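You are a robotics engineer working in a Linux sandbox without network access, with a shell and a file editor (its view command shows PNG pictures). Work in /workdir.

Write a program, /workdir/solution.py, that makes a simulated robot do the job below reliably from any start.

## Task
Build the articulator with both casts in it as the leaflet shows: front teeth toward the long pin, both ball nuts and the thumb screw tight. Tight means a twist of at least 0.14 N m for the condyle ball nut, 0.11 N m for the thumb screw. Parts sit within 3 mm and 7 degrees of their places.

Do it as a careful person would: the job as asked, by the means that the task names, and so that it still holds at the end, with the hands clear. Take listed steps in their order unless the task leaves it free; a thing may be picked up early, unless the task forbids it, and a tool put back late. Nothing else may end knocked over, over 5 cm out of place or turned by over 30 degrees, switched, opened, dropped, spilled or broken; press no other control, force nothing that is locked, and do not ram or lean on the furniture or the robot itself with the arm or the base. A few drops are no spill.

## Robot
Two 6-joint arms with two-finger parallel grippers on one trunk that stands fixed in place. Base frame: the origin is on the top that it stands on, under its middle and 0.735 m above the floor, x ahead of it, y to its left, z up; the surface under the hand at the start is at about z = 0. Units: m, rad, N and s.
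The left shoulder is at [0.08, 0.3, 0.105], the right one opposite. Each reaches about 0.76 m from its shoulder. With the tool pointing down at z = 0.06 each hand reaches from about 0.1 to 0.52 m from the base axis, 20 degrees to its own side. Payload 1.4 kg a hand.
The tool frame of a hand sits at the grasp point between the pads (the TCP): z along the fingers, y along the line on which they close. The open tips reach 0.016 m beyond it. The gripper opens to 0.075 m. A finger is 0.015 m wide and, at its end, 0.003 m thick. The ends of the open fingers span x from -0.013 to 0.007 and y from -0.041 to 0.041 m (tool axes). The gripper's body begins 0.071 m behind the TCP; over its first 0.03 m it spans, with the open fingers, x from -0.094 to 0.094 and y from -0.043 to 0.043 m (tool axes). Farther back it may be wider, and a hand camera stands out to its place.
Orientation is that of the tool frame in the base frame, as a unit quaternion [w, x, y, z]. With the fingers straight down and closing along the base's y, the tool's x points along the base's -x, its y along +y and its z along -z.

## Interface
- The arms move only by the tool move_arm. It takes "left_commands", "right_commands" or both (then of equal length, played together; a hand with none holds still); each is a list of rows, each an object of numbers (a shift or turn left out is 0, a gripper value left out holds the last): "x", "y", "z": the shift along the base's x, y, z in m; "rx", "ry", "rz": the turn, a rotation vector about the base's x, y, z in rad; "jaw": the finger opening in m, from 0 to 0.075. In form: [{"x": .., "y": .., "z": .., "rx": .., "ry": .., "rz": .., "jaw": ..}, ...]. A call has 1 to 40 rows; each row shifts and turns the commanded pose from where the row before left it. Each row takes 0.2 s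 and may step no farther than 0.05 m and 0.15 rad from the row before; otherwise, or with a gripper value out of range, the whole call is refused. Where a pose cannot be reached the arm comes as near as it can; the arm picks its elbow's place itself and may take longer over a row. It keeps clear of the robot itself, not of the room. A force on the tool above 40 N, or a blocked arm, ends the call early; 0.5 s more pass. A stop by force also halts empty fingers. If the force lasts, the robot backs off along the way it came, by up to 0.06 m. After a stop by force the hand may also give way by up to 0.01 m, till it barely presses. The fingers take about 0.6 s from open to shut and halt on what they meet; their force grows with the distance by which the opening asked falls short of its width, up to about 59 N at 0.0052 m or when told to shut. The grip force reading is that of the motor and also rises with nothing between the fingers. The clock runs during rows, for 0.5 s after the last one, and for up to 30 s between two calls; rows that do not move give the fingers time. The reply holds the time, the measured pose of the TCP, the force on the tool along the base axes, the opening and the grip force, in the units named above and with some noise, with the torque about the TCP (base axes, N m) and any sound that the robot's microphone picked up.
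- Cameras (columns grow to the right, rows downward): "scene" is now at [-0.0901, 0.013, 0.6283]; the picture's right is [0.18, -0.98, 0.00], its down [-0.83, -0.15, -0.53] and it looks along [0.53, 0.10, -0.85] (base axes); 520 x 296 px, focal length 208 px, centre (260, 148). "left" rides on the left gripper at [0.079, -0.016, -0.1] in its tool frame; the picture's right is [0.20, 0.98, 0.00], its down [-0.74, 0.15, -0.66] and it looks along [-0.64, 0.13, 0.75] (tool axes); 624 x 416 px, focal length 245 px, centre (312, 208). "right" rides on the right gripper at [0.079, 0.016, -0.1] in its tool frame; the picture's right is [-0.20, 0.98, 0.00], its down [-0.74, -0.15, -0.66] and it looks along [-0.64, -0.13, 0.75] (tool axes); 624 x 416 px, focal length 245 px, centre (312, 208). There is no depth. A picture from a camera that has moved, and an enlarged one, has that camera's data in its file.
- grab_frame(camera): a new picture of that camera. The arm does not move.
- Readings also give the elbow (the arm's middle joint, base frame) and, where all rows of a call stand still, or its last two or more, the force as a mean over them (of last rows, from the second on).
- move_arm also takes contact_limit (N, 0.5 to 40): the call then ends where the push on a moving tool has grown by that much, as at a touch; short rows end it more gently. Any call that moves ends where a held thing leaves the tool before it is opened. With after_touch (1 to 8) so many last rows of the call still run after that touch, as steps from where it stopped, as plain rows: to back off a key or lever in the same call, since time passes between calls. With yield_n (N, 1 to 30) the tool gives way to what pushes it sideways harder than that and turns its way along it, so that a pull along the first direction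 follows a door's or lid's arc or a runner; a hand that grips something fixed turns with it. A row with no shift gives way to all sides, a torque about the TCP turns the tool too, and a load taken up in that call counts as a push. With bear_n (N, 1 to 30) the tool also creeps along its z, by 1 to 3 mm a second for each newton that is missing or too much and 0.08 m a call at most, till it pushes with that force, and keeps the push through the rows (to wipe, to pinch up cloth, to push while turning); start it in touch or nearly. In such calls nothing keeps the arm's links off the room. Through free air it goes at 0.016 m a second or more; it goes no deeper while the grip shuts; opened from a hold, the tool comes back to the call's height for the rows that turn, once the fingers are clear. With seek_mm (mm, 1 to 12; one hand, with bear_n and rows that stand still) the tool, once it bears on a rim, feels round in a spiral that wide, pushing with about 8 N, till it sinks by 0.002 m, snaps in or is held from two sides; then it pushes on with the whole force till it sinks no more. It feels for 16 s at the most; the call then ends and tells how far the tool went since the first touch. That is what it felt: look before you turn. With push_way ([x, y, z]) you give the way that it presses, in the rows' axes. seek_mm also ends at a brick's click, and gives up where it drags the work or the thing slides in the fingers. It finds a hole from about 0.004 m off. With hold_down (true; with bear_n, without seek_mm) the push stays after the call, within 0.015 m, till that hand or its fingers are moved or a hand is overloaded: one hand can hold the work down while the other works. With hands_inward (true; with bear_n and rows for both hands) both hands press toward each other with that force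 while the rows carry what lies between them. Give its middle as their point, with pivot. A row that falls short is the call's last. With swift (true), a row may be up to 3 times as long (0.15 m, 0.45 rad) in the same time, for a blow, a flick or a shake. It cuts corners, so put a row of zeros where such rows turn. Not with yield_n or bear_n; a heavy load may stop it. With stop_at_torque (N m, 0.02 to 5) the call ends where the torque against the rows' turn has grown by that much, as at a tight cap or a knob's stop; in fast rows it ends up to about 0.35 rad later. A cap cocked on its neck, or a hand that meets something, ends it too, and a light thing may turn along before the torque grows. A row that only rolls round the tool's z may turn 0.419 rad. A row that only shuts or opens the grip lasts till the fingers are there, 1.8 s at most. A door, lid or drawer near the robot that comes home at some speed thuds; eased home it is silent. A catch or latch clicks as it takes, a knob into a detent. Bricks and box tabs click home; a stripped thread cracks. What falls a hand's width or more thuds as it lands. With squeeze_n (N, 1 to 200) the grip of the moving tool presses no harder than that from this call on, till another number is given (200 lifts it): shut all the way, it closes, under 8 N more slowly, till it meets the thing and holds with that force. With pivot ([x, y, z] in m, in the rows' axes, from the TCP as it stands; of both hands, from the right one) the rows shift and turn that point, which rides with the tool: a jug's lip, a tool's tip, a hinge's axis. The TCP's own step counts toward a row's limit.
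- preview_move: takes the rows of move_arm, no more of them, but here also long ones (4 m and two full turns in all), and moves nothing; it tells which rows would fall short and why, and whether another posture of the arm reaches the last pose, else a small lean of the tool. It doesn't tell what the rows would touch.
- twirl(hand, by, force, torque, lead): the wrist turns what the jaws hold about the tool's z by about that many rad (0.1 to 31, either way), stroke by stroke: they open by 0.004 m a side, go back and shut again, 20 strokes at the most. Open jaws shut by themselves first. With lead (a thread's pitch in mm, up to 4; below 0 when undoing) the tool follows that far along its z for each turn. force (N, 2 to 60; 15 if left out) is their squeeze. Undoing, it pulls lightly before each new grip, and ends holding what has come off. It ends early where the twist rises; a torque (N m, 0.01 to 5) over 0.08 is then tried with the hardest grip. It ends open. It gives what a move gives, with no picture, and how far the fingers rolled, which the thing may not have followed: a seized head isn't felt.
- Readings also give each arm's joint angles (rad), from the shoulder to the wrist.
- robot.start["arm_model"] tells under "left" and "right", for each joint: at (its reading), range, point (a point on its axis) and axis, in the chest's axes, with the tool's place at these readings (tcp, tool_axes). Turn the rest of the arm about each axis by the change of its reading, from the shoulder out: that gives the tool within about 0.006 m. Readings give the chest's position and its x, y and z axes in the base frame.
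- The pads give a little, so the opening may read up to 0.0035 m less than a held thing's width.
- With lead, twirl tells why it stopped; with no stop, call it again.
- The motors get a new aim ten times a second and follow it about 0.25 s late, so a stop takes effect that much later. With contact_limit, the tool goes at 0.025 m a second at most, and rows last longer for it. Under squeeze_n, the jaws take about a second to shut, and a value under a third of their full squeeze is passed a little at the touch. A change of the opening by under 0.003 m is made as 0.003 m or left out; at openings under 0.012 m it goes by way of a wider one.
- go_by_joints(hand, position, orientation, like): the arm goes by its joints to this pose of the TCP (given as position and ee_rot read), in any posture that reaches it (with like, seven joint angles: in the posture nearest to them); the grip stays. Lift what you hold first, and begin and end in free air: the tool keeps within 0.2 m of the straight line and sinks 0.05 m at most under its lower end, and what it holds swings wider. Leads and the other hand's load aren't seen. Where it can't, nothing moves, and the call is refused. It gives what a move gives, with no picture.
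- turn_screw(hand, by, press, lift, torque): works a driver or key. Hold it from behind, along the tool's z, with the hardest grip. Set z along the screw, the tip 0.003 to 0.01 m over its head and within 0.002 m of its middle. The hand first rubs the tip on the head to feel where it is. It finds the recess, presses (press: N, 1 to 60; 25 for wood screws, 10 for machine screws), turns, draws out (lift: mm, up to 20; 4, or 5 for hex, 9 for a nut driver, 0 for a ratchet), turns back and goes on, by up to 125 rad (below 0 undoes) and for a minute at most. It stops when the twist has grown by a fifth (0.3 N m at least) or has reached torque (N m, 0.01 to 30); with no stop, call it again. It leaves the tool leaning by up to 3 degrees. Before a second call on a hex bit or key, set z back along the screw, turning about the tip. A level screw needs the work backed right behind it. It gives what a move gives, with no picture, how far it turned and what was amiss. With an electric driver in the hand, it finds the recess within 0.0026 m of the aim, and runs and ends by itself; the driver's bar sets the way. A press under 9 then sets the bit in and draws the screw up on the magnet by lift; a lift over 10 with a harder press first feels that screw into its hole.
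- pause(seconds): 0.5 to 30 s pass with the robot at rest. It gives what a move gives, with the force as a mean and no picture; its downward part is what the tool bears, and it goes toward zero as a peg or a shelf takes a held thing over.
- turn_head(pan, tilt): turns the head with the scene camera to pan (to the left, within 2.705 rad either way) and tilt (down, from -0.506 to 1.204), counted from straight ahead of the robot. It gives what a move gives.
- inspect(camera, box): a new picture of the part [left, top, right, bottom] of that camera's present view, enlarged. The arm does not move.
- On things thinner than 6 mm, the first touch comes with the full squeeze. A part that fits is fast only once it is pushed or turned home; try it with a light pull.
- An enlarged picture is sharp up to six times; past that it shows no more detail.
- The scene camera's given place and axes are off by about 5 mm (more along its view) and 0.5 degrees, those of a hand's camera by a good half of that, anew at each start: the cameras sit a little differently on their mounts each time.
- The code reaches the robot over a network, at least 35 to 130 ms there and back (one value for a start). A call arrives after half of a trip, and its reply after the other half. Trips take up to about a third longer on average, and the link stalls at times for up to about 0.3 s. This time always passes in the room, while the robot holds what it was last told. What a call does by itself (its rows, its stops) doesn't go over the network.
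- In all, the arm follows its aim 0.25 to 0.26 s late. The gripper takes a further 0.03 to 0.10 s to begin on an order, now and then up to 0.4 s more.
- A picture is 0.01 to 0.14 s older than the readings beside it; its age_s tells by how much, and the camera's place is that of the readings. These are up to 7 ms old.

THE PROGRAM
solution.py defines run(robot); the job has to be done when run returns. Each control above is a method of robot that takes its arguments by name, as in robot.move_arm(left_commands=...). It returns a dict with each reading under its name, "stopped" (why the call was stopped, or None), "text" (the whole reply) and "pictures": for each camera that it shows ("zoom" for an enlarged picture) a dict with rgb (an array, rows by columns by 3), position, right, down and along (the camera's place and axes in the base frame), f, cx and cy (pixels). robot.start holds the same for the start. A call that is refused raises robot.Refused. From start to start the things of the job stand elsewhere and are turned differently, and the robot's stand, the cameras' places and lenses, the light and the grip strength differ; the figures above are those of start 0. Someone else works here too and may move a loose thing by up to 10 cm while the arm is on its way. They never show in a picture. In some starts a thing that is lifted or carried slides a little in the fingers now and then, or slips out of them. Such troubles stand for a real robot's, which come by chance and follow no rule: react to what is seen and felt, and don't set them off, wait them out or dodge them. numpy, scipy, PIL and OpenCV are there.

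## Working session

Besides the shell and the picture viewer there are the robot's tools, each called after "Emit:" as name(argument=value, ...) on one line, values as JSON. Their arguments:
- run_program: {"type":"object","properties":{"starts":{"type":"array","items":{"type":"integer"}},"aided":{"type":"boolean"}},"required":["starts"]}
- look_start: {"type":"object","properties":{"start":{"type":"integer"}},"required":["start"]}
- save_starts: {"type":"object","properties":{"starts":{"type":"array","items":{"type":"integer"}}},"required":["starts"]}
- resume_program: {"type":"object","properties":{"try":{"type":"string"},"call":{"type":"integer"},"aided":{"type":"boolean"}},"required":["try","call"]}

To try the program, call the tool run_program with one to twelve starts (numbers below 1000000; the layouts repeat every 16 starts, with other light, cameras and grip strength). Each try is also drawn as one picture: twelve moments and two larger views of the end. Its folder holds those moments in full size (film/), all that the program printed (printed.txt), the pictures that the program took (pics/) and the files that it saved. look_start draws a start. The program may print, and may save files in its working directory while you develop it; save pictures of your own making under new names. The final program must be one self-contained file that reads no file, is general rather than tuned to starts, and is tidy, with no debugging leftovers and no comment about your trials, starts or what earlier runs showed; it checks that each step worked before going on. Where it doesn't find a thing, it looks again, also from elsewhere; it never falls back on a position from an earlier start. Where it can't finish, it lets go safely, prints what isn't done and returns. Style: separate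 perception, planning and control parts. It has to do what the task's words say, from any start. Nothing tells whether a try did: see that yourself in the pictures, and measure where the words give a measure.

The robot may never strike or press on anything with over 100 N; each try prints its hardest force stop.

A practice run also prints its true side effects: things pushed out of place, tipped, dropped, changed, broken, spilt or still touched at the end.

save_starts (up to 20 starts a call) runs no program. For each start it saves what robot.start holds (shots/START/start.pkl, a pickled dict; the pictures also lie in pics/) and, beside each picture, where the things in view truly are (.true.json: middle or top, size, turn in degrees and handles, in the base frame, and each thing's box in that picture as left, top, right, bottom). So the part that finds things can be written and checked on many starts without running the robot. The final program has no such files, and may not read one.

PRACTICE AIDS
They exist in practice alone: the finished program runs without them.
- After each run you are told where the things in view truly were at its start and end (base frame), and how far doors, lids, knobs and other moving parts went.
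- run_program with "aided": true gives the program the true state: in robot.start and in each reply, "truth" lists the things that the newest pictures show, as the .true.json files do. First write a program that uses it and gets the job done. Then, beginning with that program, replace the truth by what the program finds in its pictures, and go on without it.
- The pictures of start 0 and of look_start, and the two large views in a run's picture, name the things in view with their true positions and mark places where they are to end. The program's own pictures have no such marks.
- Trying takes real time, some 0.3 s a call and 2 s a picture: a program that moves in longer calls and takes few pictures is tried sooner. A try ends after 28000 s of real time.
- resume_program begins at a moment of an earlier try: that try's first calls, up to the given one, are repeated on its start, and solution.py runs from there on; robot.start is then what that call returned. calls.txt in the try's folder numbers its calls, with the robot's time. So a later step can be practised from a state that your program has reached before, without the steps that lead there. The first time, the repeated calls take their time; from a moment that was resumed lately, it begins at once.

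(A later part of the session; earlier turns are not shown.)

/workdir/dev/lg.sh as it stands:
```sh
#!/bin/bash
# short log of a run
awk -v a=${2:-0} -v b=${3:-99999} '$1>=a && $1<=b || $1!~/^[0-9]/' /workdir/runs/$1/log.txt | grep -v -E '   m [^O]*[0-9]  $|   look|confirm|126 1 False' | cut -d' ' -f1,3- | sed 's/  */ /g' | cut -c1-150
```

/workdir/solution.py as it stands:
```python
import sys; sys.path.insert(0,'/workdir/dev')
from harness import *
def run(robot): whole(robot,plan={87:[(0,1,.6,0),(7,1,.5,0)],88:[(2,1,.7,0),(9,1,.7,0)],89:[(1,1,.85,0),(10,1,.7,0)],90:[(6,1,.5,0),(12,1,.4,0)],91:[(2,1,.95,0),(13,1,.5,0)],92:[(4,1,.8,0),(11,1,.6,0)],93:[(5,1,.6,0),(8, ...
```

```bash
cd /workdir/dev; cp solution_028.py ../solution.py; for r in 88:944 89:99 91:165 92:428 93:848 94:1462 97:787; do s=${r%:*}; n=${r#*:}; echo "== $s"; ./lg.sh 031_start$s $n $((n+900)) | grep -v verified | awk '/barred/{b++; if(b>1) next} {print} /no hand/{exit}' | cut -c1-130 | tail -9; grep -c barred ../runs/031_start$s/log.txt; done
```

```text
== 88
975 !! Trying again: the upper cast is not where it was.
975 == checkpoint recover 
983 search upper cast [.73 .72 .60 .72 .20] False 
985 search upper cast [.85 .83 .83] False 
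986 search upper cast [.44 .23 .23] False 
991 search upper cast [.78 .76 .72 .83 .16] False 
992 search upper cast [.83 .83 .82] True [320 222 24][-.5 -.1 .9]
992 == checkpoint pick upper cast
1057 !! Trying again: no hand can bring the upper cast to its place.
0
== 89
99 !! Trying again: the pillar slipped out of the fingers.
99 == checkpoint recover 
106 search pillar [.54 .40 .21 0.98 .95 .62 .76 .74] False 
108 search pillar [0.96 .93] True [517 44 -2][.5 .8 -.3]
108 == checkpoint pick pillar
881 !! Trying again: no hand can bring the pillar to its place.
0
== 91
165 !! Trying again: the cross bar slipped out of the fingers.
165 == checkpoint recover 
170 search cross bar [0.95 .95 .95 .29 .26] True [361 192 26][-.0 .2 1.0]
170 == checkpoint pick cross bar
241 !! Trying again: no hand can bring the cross bar to its place.
0
== 92
428 !! Trying again: the ball nut slipped out of the fingers.
428 == checkpoint recover 
435 search ball nut [.04 .75 .62 .25 .00] False 
436 search ball nut [.89 .00] True [382 255 22][.8 .2 -.6]
436 == checkpoint pick ball nut
855 !! Trying again: no hand can bring the ball nut to its place.
0
== 93
848 !! Trying again: the wax bite slipped out of the fingers.
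848 == checkpoint recover 
853 search wax bite [0.99 0.99 0.98 .30 .29] True [272 189 14][-.0 .0 1.0]
853 == checkpoint pick wax bite
926 !! Trying again: no hand can bring the wax bite to its place.
0
== 94
1462 !! Trying again: the incisal pin slipped out of the fingers.
1462 == checkpoint recover 
1468 search incisal pin [0.97 0.96 0.95 .46 .46] True [224 182 13][.5 -.8 .0]
1469 search incisal pin [1.00 0.98] False 
1469 == checkpoint pick incisal pin
1694 !! Trying again: no hand can bring the incisal pin to its place.
0
== 97
787 m l=20 [-12.5 48.0 81.3 -.6 -1.5 -.4] F [-0 0 2] T 0.01 w 44.0 0 stopped in row 13 (left hand): the held thing left the tool; 
787 !! Trying again: the wax bite slipped out of the fingers.
787 == checkpoint recover 
792 search wax bite [.91 .90 .90 .28 .24] True [401 159 22][-.2 .1 1.0]
792 == checkpoint pick wax bite
873 !! Trying again: no hand can bring the wax bite to its place.
0
```

```bash
cd /workdir; ls; ls dev; cmp solution.py dev/solution_028.py && echo same; wc -l dev/src/*.py dev/lib.py
```

```text
dev
pics
runs
shots
solution.py
start0
__pycache__
ba.py
ba2.py
bodies.pkl
build.py
ed.py
edge.pkl
exp_self.py
fing0.py
fing1.py
fitlib.py
fr0.py
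fr1.py
grip0.py
hands.pkl
harness.py
kin0.py
kin1.py
kin2.py
kin_data.pkl
lg.sh
lib.py
ovs.py
par.json
parts_time.py
pics.py
rect0.py
rect1.py
replay.py
seats.py
seq.py
shapes_p.py
sheet.py
shw.py
sol.sh
solution_028.py
src
src_019
src_022
src_023
src_028
t1.py
t_find.py
t_lie.py
t_plan.py
t_prop.py
t_scene.py
t_search.py
t_self.py
t_self2.py
t_self3.py
t_sw.py
t_ua.py
t_uc.py
tw.py
unused.py
ws.py
x_core.py
same
   216 dev/src/a_geometry.py
   143 dev/src/b_solids.py
   245 dev/src/c_parts.py
   421 dev/src/d_tracker.py
   110 dev/src/e_hand.py
   104 dev/src/f_search.py
   452 dev/src/g_scene.py
   375 dev/src/h_plan.py
   138 dev/src/i_arm.py
   181 dev/src/i_fit.py
   131 dev/src/i_screw.py
   212 dev/src/j_job.py
  2728 dev/lib.py
  5456 total
```

```bash
cd /workdir/dev; cat src/h_plan.py
```

```text
# =============================================================================================
# Planning
# =============================================================================================

class Mishap(Exception):
    """A step went wrong in a way that another try may mend."""


class Unfinished(Exception):
    """The job cannot go on."""


def gap(a, A, b, B, enough):
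    """The distance between two shapes at these poses; beyond `enough` it is not worked out."""
    least = enough
    for one, other, T in ((a, b, inverse(B) @ A), (b, a, inverse(A) @ B)):
        if norm(apply(T, one.middle) - other.middle) > one.radius + other.radius + enough:
            break
        points = apply(T, one.cloud)
        near = points[((points > other.low - enough) & (points < other.high + enough)).all(1)]
        if len(near):
            least = min(least, other.distance(near))
    return least


def holding(grip, heading, tilt):
    """The pose of the tool, in a part's frame, for a grip."""
    R = tool_axes(heading, tilt)
    height = grip.z - (FINGERTIP @ R[2]).min()
    reach = (grip.z + grip.depth - height) / R[2, 2]
    return pose(R, np.r_[[grip.x, 0] - reach * R[:2, 2], height])


def holds(part, T, floor):
    """Lists of (cost, grip, pose of the tool in the part's frame) for a part at T, one a tilt."""
    if stands(T) or part.kind.turns:
        return upright_holds(part, levelled(T), floor)
    return lying_holds(part, T)


def upright_holds(part, T, floor):
    """The part's own grips, taken less deep where an open finger would meet the top under it."""
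    for grip, tilt in itertools.product(part.kind.grips, np.arange(0, 56, 5) * DEG):
        aside, group = np.array([0, grip.width + RELEASE, 0]) / 2, []
        for hold in (holding(grip, heading, tilt) for heading in grip.headings):
            tips = apply(T @ hold, np.r_[FINGERTIP + aside, FINGERTIP - aside])
            lack = max(floor(tip, 4 * MM) - tip[2] for tip in tips)
            if lack < grip.depth:
                rise = np.clip(lack + 1.5 * MM, 0, grip.depth)
                group.append((grip.cost(tilt), grip, shifted(hold, rise * UP)))
        yield group


def lying_holds(part, T):
    """Grips across a round part that lies or stands on its head, the fingers closing level."""
    for grip, tilt in itertools.product(part.kind.grips[:1] + part.kind.shanks,
                                        np.arange(-40, 46, 5) * DEG):
        pinch = apply(T, [0, 0, grip.z + grip.depth])
        tips = max(lowest(part.shape, T) + 1.5 * MM, pinch[2] - 8 * MM)
        across = Grip(grip.width / MM, tips / MM, depth=(pinch[2] - tips) / MM)
        square = math.atan2(-T[0, 1], T[1, 1])
        tools = [shifted(holding(across, square + heading, tilt), pinch * [1, 1, 0])
                 for heading in (grip.headings if T[2, 2] < -0.8 else (0, math.pi))]
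        yield [(abs(tilt) + 2 * (grip in part.kind.shanks), grip, inverse(T) @ tool)
               for tool in tools]


class Grasp:
    """How a hand takes a part: `hold` is the pose of the tool in the part's frame."""

    def __init__(self, hand, grip, hold, play, cost):
        self.hand, self.grip, self.hold, self.cost = hand, grip, hold, cost
        self.opening = min(WIDEST, grip.width + play)

    def likeness(self, other):
        angle = norm(difference(self.hold, other.hold)[3:])
        return (self.hand is other.hand) * max(0.0, 1 - angle / (35 * DEG))


class Berth:
    """A pose in which a part is to be left, coming straight down from `travel` above it.

    It may be let go leaning by any of `leans`, if it settles from there by itself.
    """

    def __init__(self, T, travel, leans=(0.0,)):
        self.T, self.travel, self.leans = T, travel, leans


class Planner:
    """Chooses grasps and ways that the arms can reach and that keep clear of everything."""

    MARGIN = 0.07
    ENOUGH = 25 * MM
    ARRIVAL, LIFT = 14 * MM, 25 * MM

    def __init__(self, scene):
        self.scene = scene

    def standing(self, but):
        """(shape, pose, extra distance) of the things that stand about."""
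        scene = self.scene
        pegs = [p.home for p in scene.parts if p.kind is PILLAR and p.home is not None]
        return ([(t.shape, t.T, 0.0) for t in scene.things() if t is not but]
                + [(PILLAR_PEG, T, 0.0) for T in pegs] + [(LEAFLET, scene.leaflet.T, 3 * MM)])

    def obstacles(self, hand):
        other = self.scene.other(hand)
        return self.standing(hand.load) + [(b.shape, b.T, 10 * MM)
                                           for b in other.fingers + [other.wrist] + other.links]

    def headroom(self, points, but=None):
        """How far the points have to rise to be clear above what stands round them."""
        rise = 0.0
        for thing in self.scene.things():
            if thing is not but:
                cloud = thing.cloud()
                beside = cdist(cloud[:, :2], points[:, :2]) < 16 * MM
                rise = np.max((cloud[:, 2:] - points[:, 2])[beside] + 10 * MM, initial=rise)
        return rise

    def room(self, hand, T, width, obstacles, load=None):
        """The least distance from obstacles with the tool at T; bulky pieces count as nearer."""
        pieces = [(shape, T @ pose(None, [0, side * width / 2, 0]), 0.0)
                  for side, shape in FINGERS.items()]
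        pieces.append((hand.wrist.shape, T, 5 * MM))
        pieces += [(shape, frame, 8 * MM) for shape, frame in
                   zip(LINKS[1:], hand.chain.frames(hand.chain.joints(T))[1:])]
        least = min(self.ENOUGH, lowest(hand.wrist.shape, T) - BOARD_TOP - 5 * MM)
        if load is not None:
            pieces.append((load.shape, T @ load.local, 0.0))
        for a, A, extra in pieces:
            for b, B, more in obstacles:
                least = min(least, gap(a, A, b, B, least + extra + more) - extra - more)
        return least

    # ---- grasps

    def strain(self, hand, error, poses, least=MARGIN):
        """A cost for coming near the ends of the joints' ranges."""
        margin = min(hand.chain.margin(moved(T, -error)) for T in poses)
        if margin < least:
            return math.inf
        q = hand.chain.joints(poses[0])
        return 12 * max(0.0, 0.22 - margin) + 0.25 * q[5] ** 2 + 0.4 * q[4] ** 2

    def is_barred(self, hand, T):
        """Asks the robot whether it would be in its own way with the tool at or just short of T."""
        read = shifted(hand.reading_for(T), 5 * MM * unit(hand.chain.foot - T[:3, 3]))
        rows = {hand.side + "_commands": [row_of(difference(hand.read, read))]}
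        return "no clear posture" in self.scene.robot.preview_move(**rows)["text"]

    def crowding(self, hand, poses, width, obstacles, least=1.5 * MM):
        """A cost for coming near other things."""
        room = min(self.room(hand, T, width, obstacles) for T in poses)
        return math.inf if room < least else 3 * max(0.0, 1 - room / (10 * MM)) ** 2

    def landings(self, part, berth, hold):
        """(cost, pose of the part in the berth's frame, poses of the tool there and above)."""
        kind, floor = part.kind, self.scene.floor(berth.T[:3, 3])
        turns = np.arange(kind.turns) * math.pi if kind.turns else kind.grips[0].headings
        for turn, lean in itertools.product(turns, berth.leans):
            T = berth.T @ pose(rot_z(turn))
            closing = (T @ hold)[:3, 1]
            if abs(closing[2]) > 0.14 and not stands(T):
                continue
            T = turned(T, lean * closing, apply(T, part.shape.middle))
            T = shifted(T, (lowest(part.shape, berth.T) - lowest(part.shape, T)) * UP)
            drop = max(0.0, floor - lowest(FINGERS[1], T @ hold))
            if drop < 4 * MM:
                T = shifted(T, drop * UP)
                above = shifted(T @ hold, (berth.travel + self.ARRIVAL) * UP)
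                yield 4 * abs(lean) + drop / (2 * MM), inverse(berth.T) @ T, [T @ hold, above]

    def options(self, hand, part, start, berth):
        """(grasp, poses at the start, poses at the berth) of the grasps within reach."""
        errors = [hand.error_near(T[:3, 3]) for T in (start, berth.T)]
        lift = max(self.LIFT, self.headroom(apply(start, part.shape.cloud), part))
        for group in holds(part, start, self.scene.floor):
            picks = []
            for cost, grip, hold in group:
                poses = [start @ hold, shifted(start @ hold, lift * UP)]
                picks.append((cost + self.strain(hand, errors[0], poses), grip, hold, poses))
            for pick_cost, grip, hold, pick in sorted(picks, key=lambda p: p[0])[:9]:
                if pick_cost == math.inf:
                    break
                for cost, _, place in self.landings(part, berth, hold):
                    cost += pick_cost + self.strain(hand, errors[1], place)
                    if cost < math.inf:
                        yield Grasp(hand, grip, hold, 14 * MM, cost), pick, place
                        yield Grasp(hand, grip, hold, 7 * MM, cost + 2), pick, place

    def grasp(self, part, start, berth, failed=()):
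        """The best grasp, if any, that takes a part from a pose to a berth; failed ones cost."""
        options = [o for hand in self.scene.hands for o in self.options(hand, part, start, berth)]
        for grasp, _, _ in options:
            grasp.cost += sum(grasp.likeness(f) for f in failed)
        things, crowdings, barred = self.standing(part), {}, {}

        def crowding(hand, poses, width):
            key = (hand, poses[0].round(5).tobytes(), width)
            if key not in crowdings:
                crowdings[key] = self.crowding(hand, poses, width, things)
            return crowdings[key]

        def is_barred(hand, T):
            key = (hand, T.round(5).tobytes())
            if key not in barred:
                barred[key] = self.is_barred(hand, T)
            return barred[key]

        best, least = None, math.inf
        for grasp, pick, place in sorted(options, key=lambda o: o[0].cost):
            if grasp.cost >= least:
                break
            grasp.cost += crowding(grasp.hand, pick, grasp.opening)
            if grasp.cost < least:
                grasp.cost += crowding(grasp.hand, place, grasp.grip.width + RELEASE)
            if grasp.cost < least and not any(is_barred(grasp.hand, T) for T in pick + place):
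                best, least = grasp, grasp.cost
        return best

    def landing(self, hand, berth):
        """The best pose in a berth's frame for the hand's load, as that lies in the fingers now."""
        error, things = hand.error_near(berth.T[:3, 3]), self.standing(hand.load)
        best = (math.inf, None)
        for cost, T, poses in self.landings(hand.load, berth, inverse(hand.load.local)):
            cost += self.strain(hand, error, poses, 0.0)
            if cost < best[0]:
                cost += self.crowding(hand, poses, hand.width + RELEASE, things, -1.5 * MM)
            best = min(best, (cost, T), key=lambda b: b[0])
        if best[1] is None:
            raise Mishap(f"the {hand.load.name} lies badly in the fingers")
        return best[1]

    def spots(self, part, count=3):
        """Points of the board with room for a part, preferably near it and well within reach."""
        scene = self.scene
        points = grid(scene.board.T, (-0.09, 0.09), (-0.33, 0.33), 15 * MM)
        taken = [t.cloud() for t in scene.things() if t is not part]
        taken += [apply(p.home, p.shape.cloud) for p in scene.parts
                  if p.home is not None and (p.kind.raised or p.kind is PILLAR)]
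        room = cdist(points[:, :2], np.concatenate(taken)[:, :2]).min(1) - part.shape.radius
        reach = cdist(points[:, :2], [h.chain.foot[:2] for h in scene.hands]).min(1)
        cost = (np.linalg.norm(points - part.middle, axis=1) + 10 * np.maximum(0, 30 * MM - room)
                + 3 * np.abs(reach - 0.33))
        for _ in range(count):
            best = points[np.argmin(cost)]
            cost[np.linalg.norm(points - best, axis=1) < 70 * MM] = math.inf
            yield best

    def berths(self, part):
        """Where a part can wait: where it came from, else on free spots, upright or lying."""
        scene, kind, homes = self.scene, part.kind, []
        if part.home is not None and 0 not in kind.tips:
            homes = sorted(scene.sockets(part), key=lambda T: norm((T - part.home)[:3, 3]))[:1]
        elif part.home is not None:
            homes = [part.home]
        for T in homes:
            if all(gap(part.shape, T, t.shape, t.T, MM) > 0 for t in scene.things()
                   if t not in (part, scene.holder)):
                walls = self.headroom(apply(T, part.shape.cloud), part) - 10 * MM
                yield Berth(T, max(walls, PILLAR_PEG.high[2] if kind is PILLAR else 4 * MM))
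        squat = part.shape.high[2] < 35 * MM and not kind.turns
        leans = np.array([0, 12, -12, 24, -24] if squat else [0]) * DEG
        tips = [tip for tip in kind.tips if tip == 0 or abs(tip - math.pi / 2) < 5 * DEG]
        for tip, spot in itertools.product(tips, self.spots(part)):
            count = 8 if tip else 5 if kind.turns else 1
            point = spot + (0 if tip else part.shape.low[2]) * UP
            for turn in np.array([0, 45, -45, 90, -90, 135, -135, 180])[:count] * DEG:
                yield Berth(kind.lying(tip, yaw_of(scene.board.T) + turn, point), 4 * MM, leans)

    def next_move(self, part, failed):
        """A grasp that takes a part to its seat; else one to a berth on the way, and that berth.

        A part that has toppled is stood up at a berth first, where that can be done.
        """
        seat = Berth(self.scene.seat(part), part.kind.travel)
        direct = self.grasp(part, part.T, seat, failed)
        if direct and stands(part.T):
            return direct, None
        onward, berths = [], list(self.berths(part))
        for moves_left in (1, 2, 3):
            nearer, moves = {}, []
            for berth in (b for b in berths if stands(b.T) or moves_left > 1):
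                costs = [g.cost for b in onward[:3] + [seat] if (g := self.grasp(part, berth.T, b))]
                if costs:
                    nearer[berth] = min(costs)
                    if grasp := self.grasp(part, part.T, berth, failed):
                        moves.append((grasp, berth))
            if moves:
                return min(moves, key=lambda m: m[0].cost + 1.5 * nearer[m[1]])
            if direct:
                break
            onward, berths = sorted(nearer, key=nearer.get), [b for b in berths if b not in nearer]
        return direct, None

    def sweep(self, part):
        """(hand, tilt, first heading, last heading) for the longest strokes on a threaded part."""
        grip, centre = part.kind.grips[0], pose(None, part.position)
        things, drop = self.standing(part), -self.scene.height(part) * UP
        nearest = min(self.scene.hands, key=lambda h: norm(h.position - part.position))
        best = (0.0, None)
        for hand, tilt in itertools.product(self.scene.hands, np.arange(0, 41, 5) * DEG):
            error, out = hand.error_near(part.position), part.position - hand.chain.foot
            run = []
            for heading in math.atan2(out[1], out[0]) + np.arange(90, -91, -7.5) * DEG:
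                T = centre @ holding(grip, heading, tilt)
                cost = self.strain(hand, error, [T, shifted(T, 3 * MM * UP)])
                if cost < 2.2:
                    cost = self.crowding(hand, [shifted(T, drop)], WIDEST / 2, things)
                run = run[-17:] + [heading] if cost < 2.2 else []
                worth = min(len(run) - 1, 16) * (1 - 0.7 * tilt) * (1.0 if hand is nearest else 0.7)
                if worth > best[0]:
                    best = (worth, (hand, tilt, run[0], run[-1]))
        if best[1] is None:
            raise Unfinished(f"no hand can turn the {part.name}")
        return best[1]

    # ---- ways

    def raised(self, hand, T, height, back=0.0, margin=1.5 * MARGIN):
        """A pose above T and nearer the shoulder, tilted as far as the arm needs to reach it."""
        out = unit((T[:3, 3] - hand.chain.foot) * [1, 1, 0])
        T = shifted(T, max(0.0, height - T[2, 3]) * UP - back * out)
        poses = [turned(T, np.cross(out, UP) * a, T[:3, 3]) for a in np.arange(0, 41, 2) * DEG]
        return max(poses, key=lambda P: min(hand.chain.margin(P), margin))

    def lookout(self, hand, point):
        """A pose from which the hand's camera has a wide view round a point of the board."""
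        out = (point - hand.chain.foot) * [1, 1, 0]
        place = hand.chain.foot * [1, 1, 0] + unit(out) * np.clip(norm(out) - 0.1, 0.16, 0.4)
        return self.raised(hand, pose(tool_axes(math.atan2(out[1], out[0]), 0), place), 0.18)

    @staticmethod
    def by_joints(chain, poses):
        """Closely spaced poses on the way that joins these with even motions of the joints."""
        out = []
        for A, B in zip(poses, poses[1:]):
            a, b, change = chain.joints(A), chain.joints(B), difference(A, B)
            count = math.ceil(max(norm(change[:3]) / (12 * MM), np.abs(b - a).max() / 0.06, 1))
            out += [chain.forward(a + (b - a) * k / count) for k in range(1, count + 1)]
        return out

    def route(self, hand, start, goal, width):
        """Poses, as they are read, from the start to the goal through free air."""
        obstacles, load = self.obstacles(hand), hand.load
        errors = [hand.deviation.predict(T)[0] for T in (start, goal)]

        def room(T, share):
            T = moved(T, errors[0] + share * (errors[1] - errors[0]))
            low = min(lowest(FINGERS[1], T), lowest(load.shape, T @ load.local) if load else 1.0)
            return min(self.room(hand, T, width, obstacles, load), 0.5 * (low - BOARD_TOP))

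        ends = [(start, room(start, 0)), (goal, room(goal, 1))]
        level, best = max(start[2, 3], goal[2, 3]), (math.inf, None)
        for rise, back in ((None, 0), (0, 0), (25, 0), (50, 20), (80, 50), (120, 90)):
            via = [] if rise is None else [self.raised(hand, T, level + rise * MM, back * MM)
                                           for T in (start, goal)]
            if any(hand.chain.margin(T) < 0.03 for T in via):
                continue
            way, lack = self.by_joints(hand.chain, [start] + via + [goal]), 0.0
            for k in range(0, len(way) - 1, 2):
                need = min(free + 0.25 * norm((way[k] - T)[:3, 3]) for T, free in ends)
                lack = max(lack, min(need, 20 * MM) - room(way[k], k / len(way)))
                if lack >= best[0]:
                    break
            best = min(best, (lack, way), key=lambda b: b[0])
            if lack < 3 * MM:
                break
        if best[0] > 14 * MM:
            raise Mishap(f"the {hand.side} arm has no free way")
        return best[1]
```

```bash
cd /workdir/dev; cat src/j_job.py; cat harness.py
```

```text
# =============================================================================================
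# The job
# =============================================================================================

class Job:
    PARK = {"left": (1.15, 0.1, 1.55, 1.2, 0, 0), "right": (-0.5, 0.1, 1.55, 1.2, 0, 0)}
    TRIES = 10

    def __init__(self, robot):
        self.robot = robot
        hands = [Hand(side, robot.start) for side in ("left", "right")]
        self.scene = Scene(robot, hands)
        self.planner = Planner(self.scene)
        self.arms = {hand: Arm(robot, hand, self.planner) for hand in hands}
        self.chance, self.sought = np.random.default_rng(0), set()

    def park(self, hand):
        goal = hand.chain.forward(self.PARK[hand.side])
        if not near(difference(hand.read, goal), 20, 20, 8):
            self.arms[hand].travel(goal)

    def look_at(self, hand, point):
        self.park(self.scene.other(hand))
        self.arms[hand].travel(self.planner.lookout(hand, point), None if hand.load else WIDEST)
        return self.scene.look(hand)

    def stations(self):
        return apply(self.scene.board.T, [[-0.02, y, 0] for y in (-0.12, -0.28, 0.05, 0.2, 0.33)])

    def nearest_hand(self, point):
        return min(self.scene.hands, key=lambda h: norm(h.chain.foot - point) + bool(h.load))

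    def survey(self):
        """Finds the board by the scene camera, and the kit by that and by the hands' cameras."""
        scene = self.scene
        for hand, arm in self.arms.items():
            scene.calibrate(hand, self.robot.start["pictures"][hand.side])
            way = [hand.read, self.planner.raised(hand, hand.read, 0.19, 20 * MM),
                   hand.chain.forward(self.PARK[hand.side])]
            arm.follow(self.planner.by_joints(hand.chain, way)[::-2][::-1])
        for pan, tilt in ((0.2, 1.0), (0.45, 0.85), (-0.05, 1.15)):
            self.robot.turn_head(pan=pan, tilt=tilt)
            view = scene.overview(grid(np.eye(4), *scene.WORK_AREA, 0.2))
            if scene.find_board(view):
                break
        else:
            raise Unfinished("the articulator's base was not found")
        scene.find_kit(view)
        left, right = scene.hands
        for hand, point in zip((right, right, left, left, left), self.stations()):
            with contextlib.suppress(Mishap):
                fit = self.look_at(hand, point)
                if fit.trusted:
                    scene.find_kit(fit.views[0])

    def find(self, part):
        """Looks for a missing thing: round where it was last seen, and then all over the board."""
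        scene, points = self.scene, list(self.stations())
        if part.cov is not None:
            last = part.middle * [1, 1, 0]
            ring = [last + 0.07 * rot_z(a)[0] for a in np.arange(3) * math.tau / 3]
            points = [last] + ring + sorted(points, key=lambda p: norm(p - last))
        for point in points + list(self.stations() - [0.08, 0, 0]):
            if part.pose_known:
                break
            aside = self.chance.uniform(-0.015, 0.015, 3)
            with contextlib.suppress(Mishap):
                fit = self.look_at(self.nearest_hand(point), point + aside)
                scene.find_stray(fit.views[0], part, point)
                if fit.trusted:
                    scene.find_kit(fit.views[0])

    def reconsider(self, part):
        """Takes a fresh look at a part that gave trouble, in case it lies another way up."""
        if part in self.scene.things() and part.parent not in self.arms:
            point = part.middle * [1, 1, 0]
            aside = self.chance.uniform(-0.03, 0.03, 3)
            fit = self.look_at(self.nearest_hand(point), point + aside)
            self.scene.find_stray(fit.views[0], part, point)

    def take_stock(self, part):
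        """Finds the base and the part at all costs; other missing things get one search each."""
        scene = self.scene
        for thing in [scene.base, scene.holder, part] + scene.parts:
            needed = thing in (scene.base, part)
            if not thing.pose_known and (needed or thing not in self.sought):
                self.find(thing)
                self.sought.add(thing)
            if needed and not thing.pose_known:
                raise Unfinished(f"the {thing.name} was not found")

    def pick(self, part, failed):
        """Takes a part up; if it cannot go to its seat from there, sets it down better for that."""
        for twin in (t for t in self.scene.things() if t.kind is part.kind and t.parent is None):
            if stands(twin.T) and not stands(part.T):
                part.stand_in(twin)
        for hand in self.arms:
            self.park(hand)
        grasp, berth = self.planner.next_move(part, failed)
        if not grasp and part.kind is PILLAR and not stands(part.T):
            part.reverse()
            grasp, berth = self.planner.next_move(part, failed)
        if not grasp:
            raise Mishap(f"no hand can bring the {part.name} to its place")
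        arm = self.arms[grasp.hand]
        try:
            Picking(self.scene, arm, part, grasp).run()
        finally:
            if part.pose_known:
                failed.append(grasp)
        if berth:
            SettingDown(self.scene, arm, berth).run()

    def place(self, part):
        Fitting(self.scene, self.arms[part.parent]).run()

    def tighten(self, part):
        hand, *stroke = self.planner.sweep(part)
        self.park(self.scene.other(hand))
        Screwing(self.scene, self.arms[hand], part, *stroke).run()

    def put_back(self, arm):
        """Sets a hand's load down at the first berth that works; failing that, where it is."""
        for berth in self.planner.berths(arm.hand.load):
            with contextlib.suppress(Mishap):
                arm.withdraw()
                SettingDown(self.scene, arm, berth).run()
            if not arm.hand.load:
                return
        arm.unload()
        arm.withdraw(2 * Planner.LIFT)

    def recover(self):
        """Frees both hands after a mishap: what they hold goes back, and they rise clear."""
        for hand, arm in self.arms.items():
            with contextlib.suppress(Mishap):
                if not hand.load and arm.reply[hand.side + "_grip_force"] > 3:
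                    arm.grip(min(WIDEST, hand.width + RELEASE))
                arm.withdraw()
                if hand.load and self.scene.base.pose_known:
                    self.put_back(arm)

    def loose_bearer(self, part):
        """The part under this one, if that has left its place and bears nothing else."""
        scene = self.scene
        bearer = scene.named(part.kind.on)
        if bearer is scene.parts[scene.parts.index(part) - 1] and not scene.is_seated(bearer):
            return bearer
        return None

    def mount(self, part):
        """Fits one part, and tightens it if it has a thread; tries again after a mishap."""
        scene, failed = self.scene, []
        for attempt in range(self.TRIES):
            try:
                if attempt:
                    self.reconsider(part)
                self.take_stock(part)
                if bearer := self.loose_bearer(part):
                    if part.parent is scene.base:
                        self.pick(part, failed)
                    if part.parent in self.arms:
                        self.put_back(self.arms[part.parent])
                    self.mount(bearer)
                if not scene.is_seated(part) and part.parent not in self.arms:
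                    self.pick(part, failed)
                if part.parent in self.arms:
                    self.place(part)
                if scene.is_seated(part) and not self.loose_bearer(part):
                    if part.kind.thread and not part.tight:
                        self.tighten(part)
                    return
            except Mishap as mishap:
                print(f"Trying again: {mishap}.")
                self.recover()
        raise Unfinished(f"the {part.name} could not be fitted")

    def build(self):
        for part in self.scene.parts:
            self.mount(part)

    def stand_back(self):
        """Lets go of anything still held, and takes both hands away from the work."""
        for hand, arm in self.arms.items():
            with contextlib.suppress(Mishap):
                if hand.load:
                    self.put_back(arm)
                arm.withdraw()
                self.park(hand)

    def report(self):
        scene = self.scene
        if scene.base.pose_known:
            scene.review()
        for part in scene.parts:
            if not scene.is_seated(part):
                print(f"Not done: the {part.name} is not in its place.")
            elif part.kind.thread and not part.tight:
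                print(f"Not done: the {part.name} is not tight.")


def run(robot):
    job = Job(robot)
    try:
        job.survey()
        job.build()
    except (Unfinished, Mishap, robot.Refused) as reason:
        print(f"Stopped: {reason}.")
    job.stand_back()
    job.report()
"""dev only: logs, overlays and checkpoints round the real program"""
import pickle,os,time,io,sys,types,traceback,functools
import lib
from lib import *
from fitlib import overlay
from sheet import sheet
np.set_printoptions(precision=1,suppress=True,linewidth=200)
U=np.array([1e3]*3+[57.3]*3)
class G: n=0;log=None;job=None;looks=0;clock=0;truth=None;keep=False
def log(*a):
    if G.log is None: G.log=open('log.txt','a')
    print(f'{G.n} {G.clock:.0f}s',*a,file=G.log,flush=True)
def V(v,d=1): return '['+' '.join(f'{x:.{d}f}'.replace('0.','.',1) if abs(x)<.95 and d else f'{x:.{d}f}' for x in v)+']'
KNOWN=('clock','left_','right_','chest','head pan','left joints allow','right joints allow')
class Spy:
    def __init__(s,robot): s._r=robot;s.start=robot.start;s.Refused=robot.Refused
    def __getattr__(s,name):
        f=getattr(s._r,name)
        def call(**k):
            r=f(**k);G.n+=1;G.clock=r.get('clock',G.clock);G.truth=r.get('truth',G.truth);G.last=r
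            if name=='preview_move':
                if 'no clear' in r['text']: log('   barred',r['text'][:90])
            elif name not in('grab_frame','inspect'):
                side=k.get('hand') or('right' if 'right_commands' in k and 'left_commands' not in k else 'left')
                extra=[l for l in r['text'].splitlines() if not l.startswith(KNOWN)]
                o={a:(len(b) if a.endswith('commands') else b) for a,b in k.items()}
                lag=''
                if G.job:
                    arm=next(a for h,a in G.job.arms.items() if h.side==side);lag=difference(arm.aim,tool_pose(r,side))*U
                log('  ',name.replace('move_arm','m'),*[f'{a[0] if a.endswith("commands") else a[:7]}={b}' for a,b in o.items()],V(lag) if G.job else '','F',V(r.get(side+'_mean force',r[side+'_ft_force']),0),'T',r[side+'_ft_torque'][2],'w',round(r[side+'_grip_width']*1e3,1),round(r[side+'_grip_force']),r['stopped'] or '',' | '.join(extra).replace('hand out of reach, approached as far as the arm can','OUT')[:200])
            return r
        return call
def consts():
    d={}
    for k,v in vars(lib).items():
        if isinstance(v,Kind):
            d[k]=v;d[k+'.shape']=v.shape
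            for i,g in enumerate(v.grips+v.shanks): d[f'{k}.g{i}']=g
        elif isinstance(v,Shape): d[k]=v
    for i,s in enumerate(LINKS): d[f'L{i}']=s
    for i,s in FINGERS.items(): d[f'F{i}']=s
    for y in(-16,16): d[f'W{y}']=WR[y]
    return d
WR={y:wrist_shape(y) for y in(-16,16)}
def dump(obj,path):
    ids={id(v):k for k,v in consts().items()}
    for h in G.job.scene.hands: ids[id(h.wrist.shape)]='W-16' if h.side=='left' else 'W16'
    class P(pickle.Pickler):
        def persistent_id(s,o): return 'robot' if o is G.job.robot else ids.get(id(o))
        def reducer_override(s,o):
            if isinstance(o,View): return View,(dict(f=o.f,cx=o.centre[0]+.5,cy=o.centre[1]+.5,rgb=o.rgb),o.camera)
            return NotImplemented
    with open(path,'wb') as f: P(f).dump(obj)
def load(path,robot=None):
    c=consts()
    class Un(pickle.Unpickler):
        def persistent_load(s,k): return robot if k=='robot' else c[k]
    return Un(open(path,'rb')).load()
def checkpoint(tag,*extra):
    os.makedirs('ck',exist_ok=True);dump((G.job,G.n,extra),f'ck/{G.n:04d}.pkl');log('== checkpoint',tag)
def rel(part):
    S=G.job.scene;seat=S.seat(part);d=difference(seat,part.T);R=seat[:3,:3]
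    lean=np.cross(UP,part.T[:3,2])@R
    return np.r_[d[:3]@R*1e3,lean[:2]*57.3,wrap(yaw_of(part.T)-yaw_of(seat),math.pi)*57.3 if part.kind.turns else 0]
def install():
    take=Scene.take_in
    def safe(S,fit,hand):
        G.looks+=1;pred=fit.prior[0][0];os.makedirs('ov',exist_ok=True)
        ims=[overlay(v,fit.traces,1,v.camera is not S.head) for v in fit.views];sheet(ims,f'ov/{G.n:04d}.jpg',len(ims))
        anch=S.anchoring(fit,hand);i=fit.free.index(hand.load) if hand.load in fit.free else None
        take(S,fit,hand)
        low={b.name:(round(s,2),c) for b,(s,c) in fit.verdicts.items() if c>25 and s<.62};t=''
        if i is not None:
            p=hand.load;d=difference(fit.prior[i][0],p.local)*U
            t=f'load {fit.verdicts[p][0]:.2f}/{fit.verdicts[p][1]} mv {norm(d[:3]):.1f},{norm(d[3:]):.1f}'+(f' seat {V(rel(p))}' if norm(rel(p)[:2])<40 else '')
        log('  look',hand.side[0],len(fit.views),f'{anch:.2f}',V(difference(pred,hand.T)[:3]*1e3),t,low or '',*(['base',V(b)] if norm(b:=difference(S.board.T,S.base.T)[[0,1,5]]*U[[0,1,5]])>1.2 else []))
    Scene.take_in=safe
    cf=Scene.confirms
    def confirms(S,fit,p):
        log('  confirm',p.name,'%.2f/%d'%fit.verdicts.get(p,(0,0)));return cf(S,fit,p)
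    Scene.confirms=confirms
    cu=Scene.catch_up
    def catch(S,fit,p):
        a=fit.before(p);r=cu(S,fit,p)
        if r: log('  catch_up',p.name,V(difference(a,p.local)*U))
        return r
    Scene.catch_up=catch
    ac=Scene.accept
    def accept(S,view,p,found,*a):
        r=ac(S,view,p,found,*a)
        if view.camera is not S.head or not r: log('  search',p.name,V([f[0] for f in found],2),bool(r),V(p.middle*1e3,0)+V(p.T[:3,2]) if r else '')
        return r
    Scene.accept=accept
    ve=Scene.verified
    def verified(S,*a):
        for m in ve(S,*a):
            log('  verified',V(m[:2],2),V(m[2][:3,3]*1e3,0),V(m[2][:3,2]));yield m
    Scene.verified=verified
    def pr(*a): log('!!',*a);print(G.n,*a)
    lib.print=pr
    def wrapm(name):
        f=getattr(Job,name)
        @functools.wraps(f)
        def g(J,*a,**k):
            tag=name+' '+' '.join(x.name for x in a if isinstance(x,Part))
            checkpoint(tag,*a)
            r=f(J,*a,**k)
            for x in a:
                if isinstance(x,Part) and x.parent is J.scene.base: log('== after',tag,V(rel(x)))
                break
            return r
        setattr(Job,name,g)
    for n in('pick','place','tighten','recover'):
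        if hasattr(Job,n): wrapm(n)
    pg=Planner.next_move
    def next_move(P,part,*a,**k):
        t=time.process_time();g,b=pg(P,part,*a,**k)
        if g: log('  grasp',g.hand.side,f'tilt {math.acos(-g.hold[2,2])/DEG:.0f} heading {yaw_of(part.T@g.hold@pose(DOWN))/DEG:.0f} width {g.grip.width*1e3:.0f}/{g.opening*1e3:.0f}',*(['via',V(b.T[:3,3]*1e3,0),V(b.T[:3,2])] if b else []),f'{time.process_time()-t:.0f}s')
        return g,b
    Planner.next_move=next_move
def begin(robot,ck=None):
    install();spy=Spy(robot)
    if ck is None: G.job=Job(spy);return G.job,()
    job,G.n,extra=load(ck,spy);G.job=job
    job.__dict__.setdefault('sought',set())
    for p in job.scene.parts+[job.scene.base,job.scene.holder]:
        if 'handled' not in vars(p): p.handled=p.home is not None;p.home=upright(p.T) if p.home is None else p.home
    for h in job.scene.hands: h.camera.housing=h.links
    for A in job.arms.values():
        if 'aim' not in vars(A): A.aim=moved(A.command,A.sag);A.free_sag=A.sag
    return job,extra
def drops(todo):
    """todo: (part index, k-th call while held, share of its rows, extra tilt)"""
    send=Arm.send;count={}
    def f(A,rows,**o):
        p=A.hand.load
        if p and todo and G.job.scene.parts.index(p)==todo[0][0]:
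            count[p]=count.get(p,-1)+1
            if count[p]==todo[0][1]:
                _,_,share,tilt=todo.pop(0);lib.print('TEST DROP',p.name);key=A.hand.side+'_commands'
                A.take(A.robot.move_arm(**{key:rows[:max(1,round(share*len(rows)))][:40]}))
                if tilt: A.robot.move_arm(**{key:[dict(zip(('rx','ry','rz'),(A.hand.T[:3,1]*-tilt*DEG/10).tolist()))]*10})
                A.robot.move_arm(**{key:[{'jaw':min(.075,A.hand.width+.012)},{}]})
                A.robot.move_arm(**{key:[{'z':.012}]*2});A.take(A.robot.move_arm(**{key:[{'jaw':0.}]}));A.aim=A.hand.read;rows=[{}]
        return send(A,rows,**o)
    Arm.send=f
def whole(robot,ck=None,plan=None):
    J,_=begin(robot,ck);drops(list((plan or {}).get(int(os.getcwd().split('start')[-1]),[])))
    try:
        try:
            if not ck: J.survey();log('known',len(J.scene.things()))
            J.build()
        except (Unfinished,Mishap,robot.Refused) as e: lib.print('Stopped:',e)
        checkpoint('end');J.stand_back()
        for p in J.scene.parts: log('before',p.name,V(rel(p)))
        checkpoint('review');J.report()
        bad=[p.name for p in J.scene.parts if not J.scene.is_seated(p) or (p.kind.thread and not p.tight)]
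        lib.print('not done:',len(bad),bad[:2])
        for p in J.scene.parts: log('final',p.name,V(rel(p)))
    except Exception:
        log(traceback.format_exc()[-1500:]);print(traceback.format_exc()[-300:])

def topple(robot,ck,tilt=40,shift=(0,0,0),yaw=0):
    J,(p,)=begin(robot,ck);S=J.scene;h=p.parent;arm=J.arms[h]
    try:
        arm.move(shifted(h.T,np.array(shift)*MM*[1,1,0]))
        T=turned(h.T,yaw*DEG*UP,h.position);T=turned(T,T[:3,1]*-tilt*DEG,h.position);arm.move(shifted(T,shift[2]*MM*UP))
        S.lose(p);arm.grip(.05);J.robot.pause(seconds=3);J.recover();J.mount(p)
        if p is S.parts[0]: J.mount(S.parts[1])
    except Exception:
        log(traceback.format_exc()[-1500:]);print(traceback.format_exc()[-300:])

def one(robot,ck,*idx):
    J,_=begin(robot,ck)
    try:
        J.recover()
        for i in idx: J.mount(J.scene.parts[i]);lib.print('mounted',i)
    except Exception:
        log(traceback.format_exc()[-1500:]);print(traceback.format_exc()[-300:])

def first(robot,*idx):
    J,_=begin(robot)
    try:
        J.survey()
        for i in idx: J.mount(J.scene.parts[i]);lib.print('mounted',i)
    except Exception:
        log(traceback.format_exc()[-1500:]);print(traceback.format_exc()[-300:])

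def go(robot,ck,*idx):
    J,_=begin(robot,ck)
    try:
        for i in idx: J.mount(J.scene.parts[i]);lib.print('mounted',i)
    except Exception:
        log(traceback.format_exc()[-1500:]);print(traceback.format_exc()[-300:])
```

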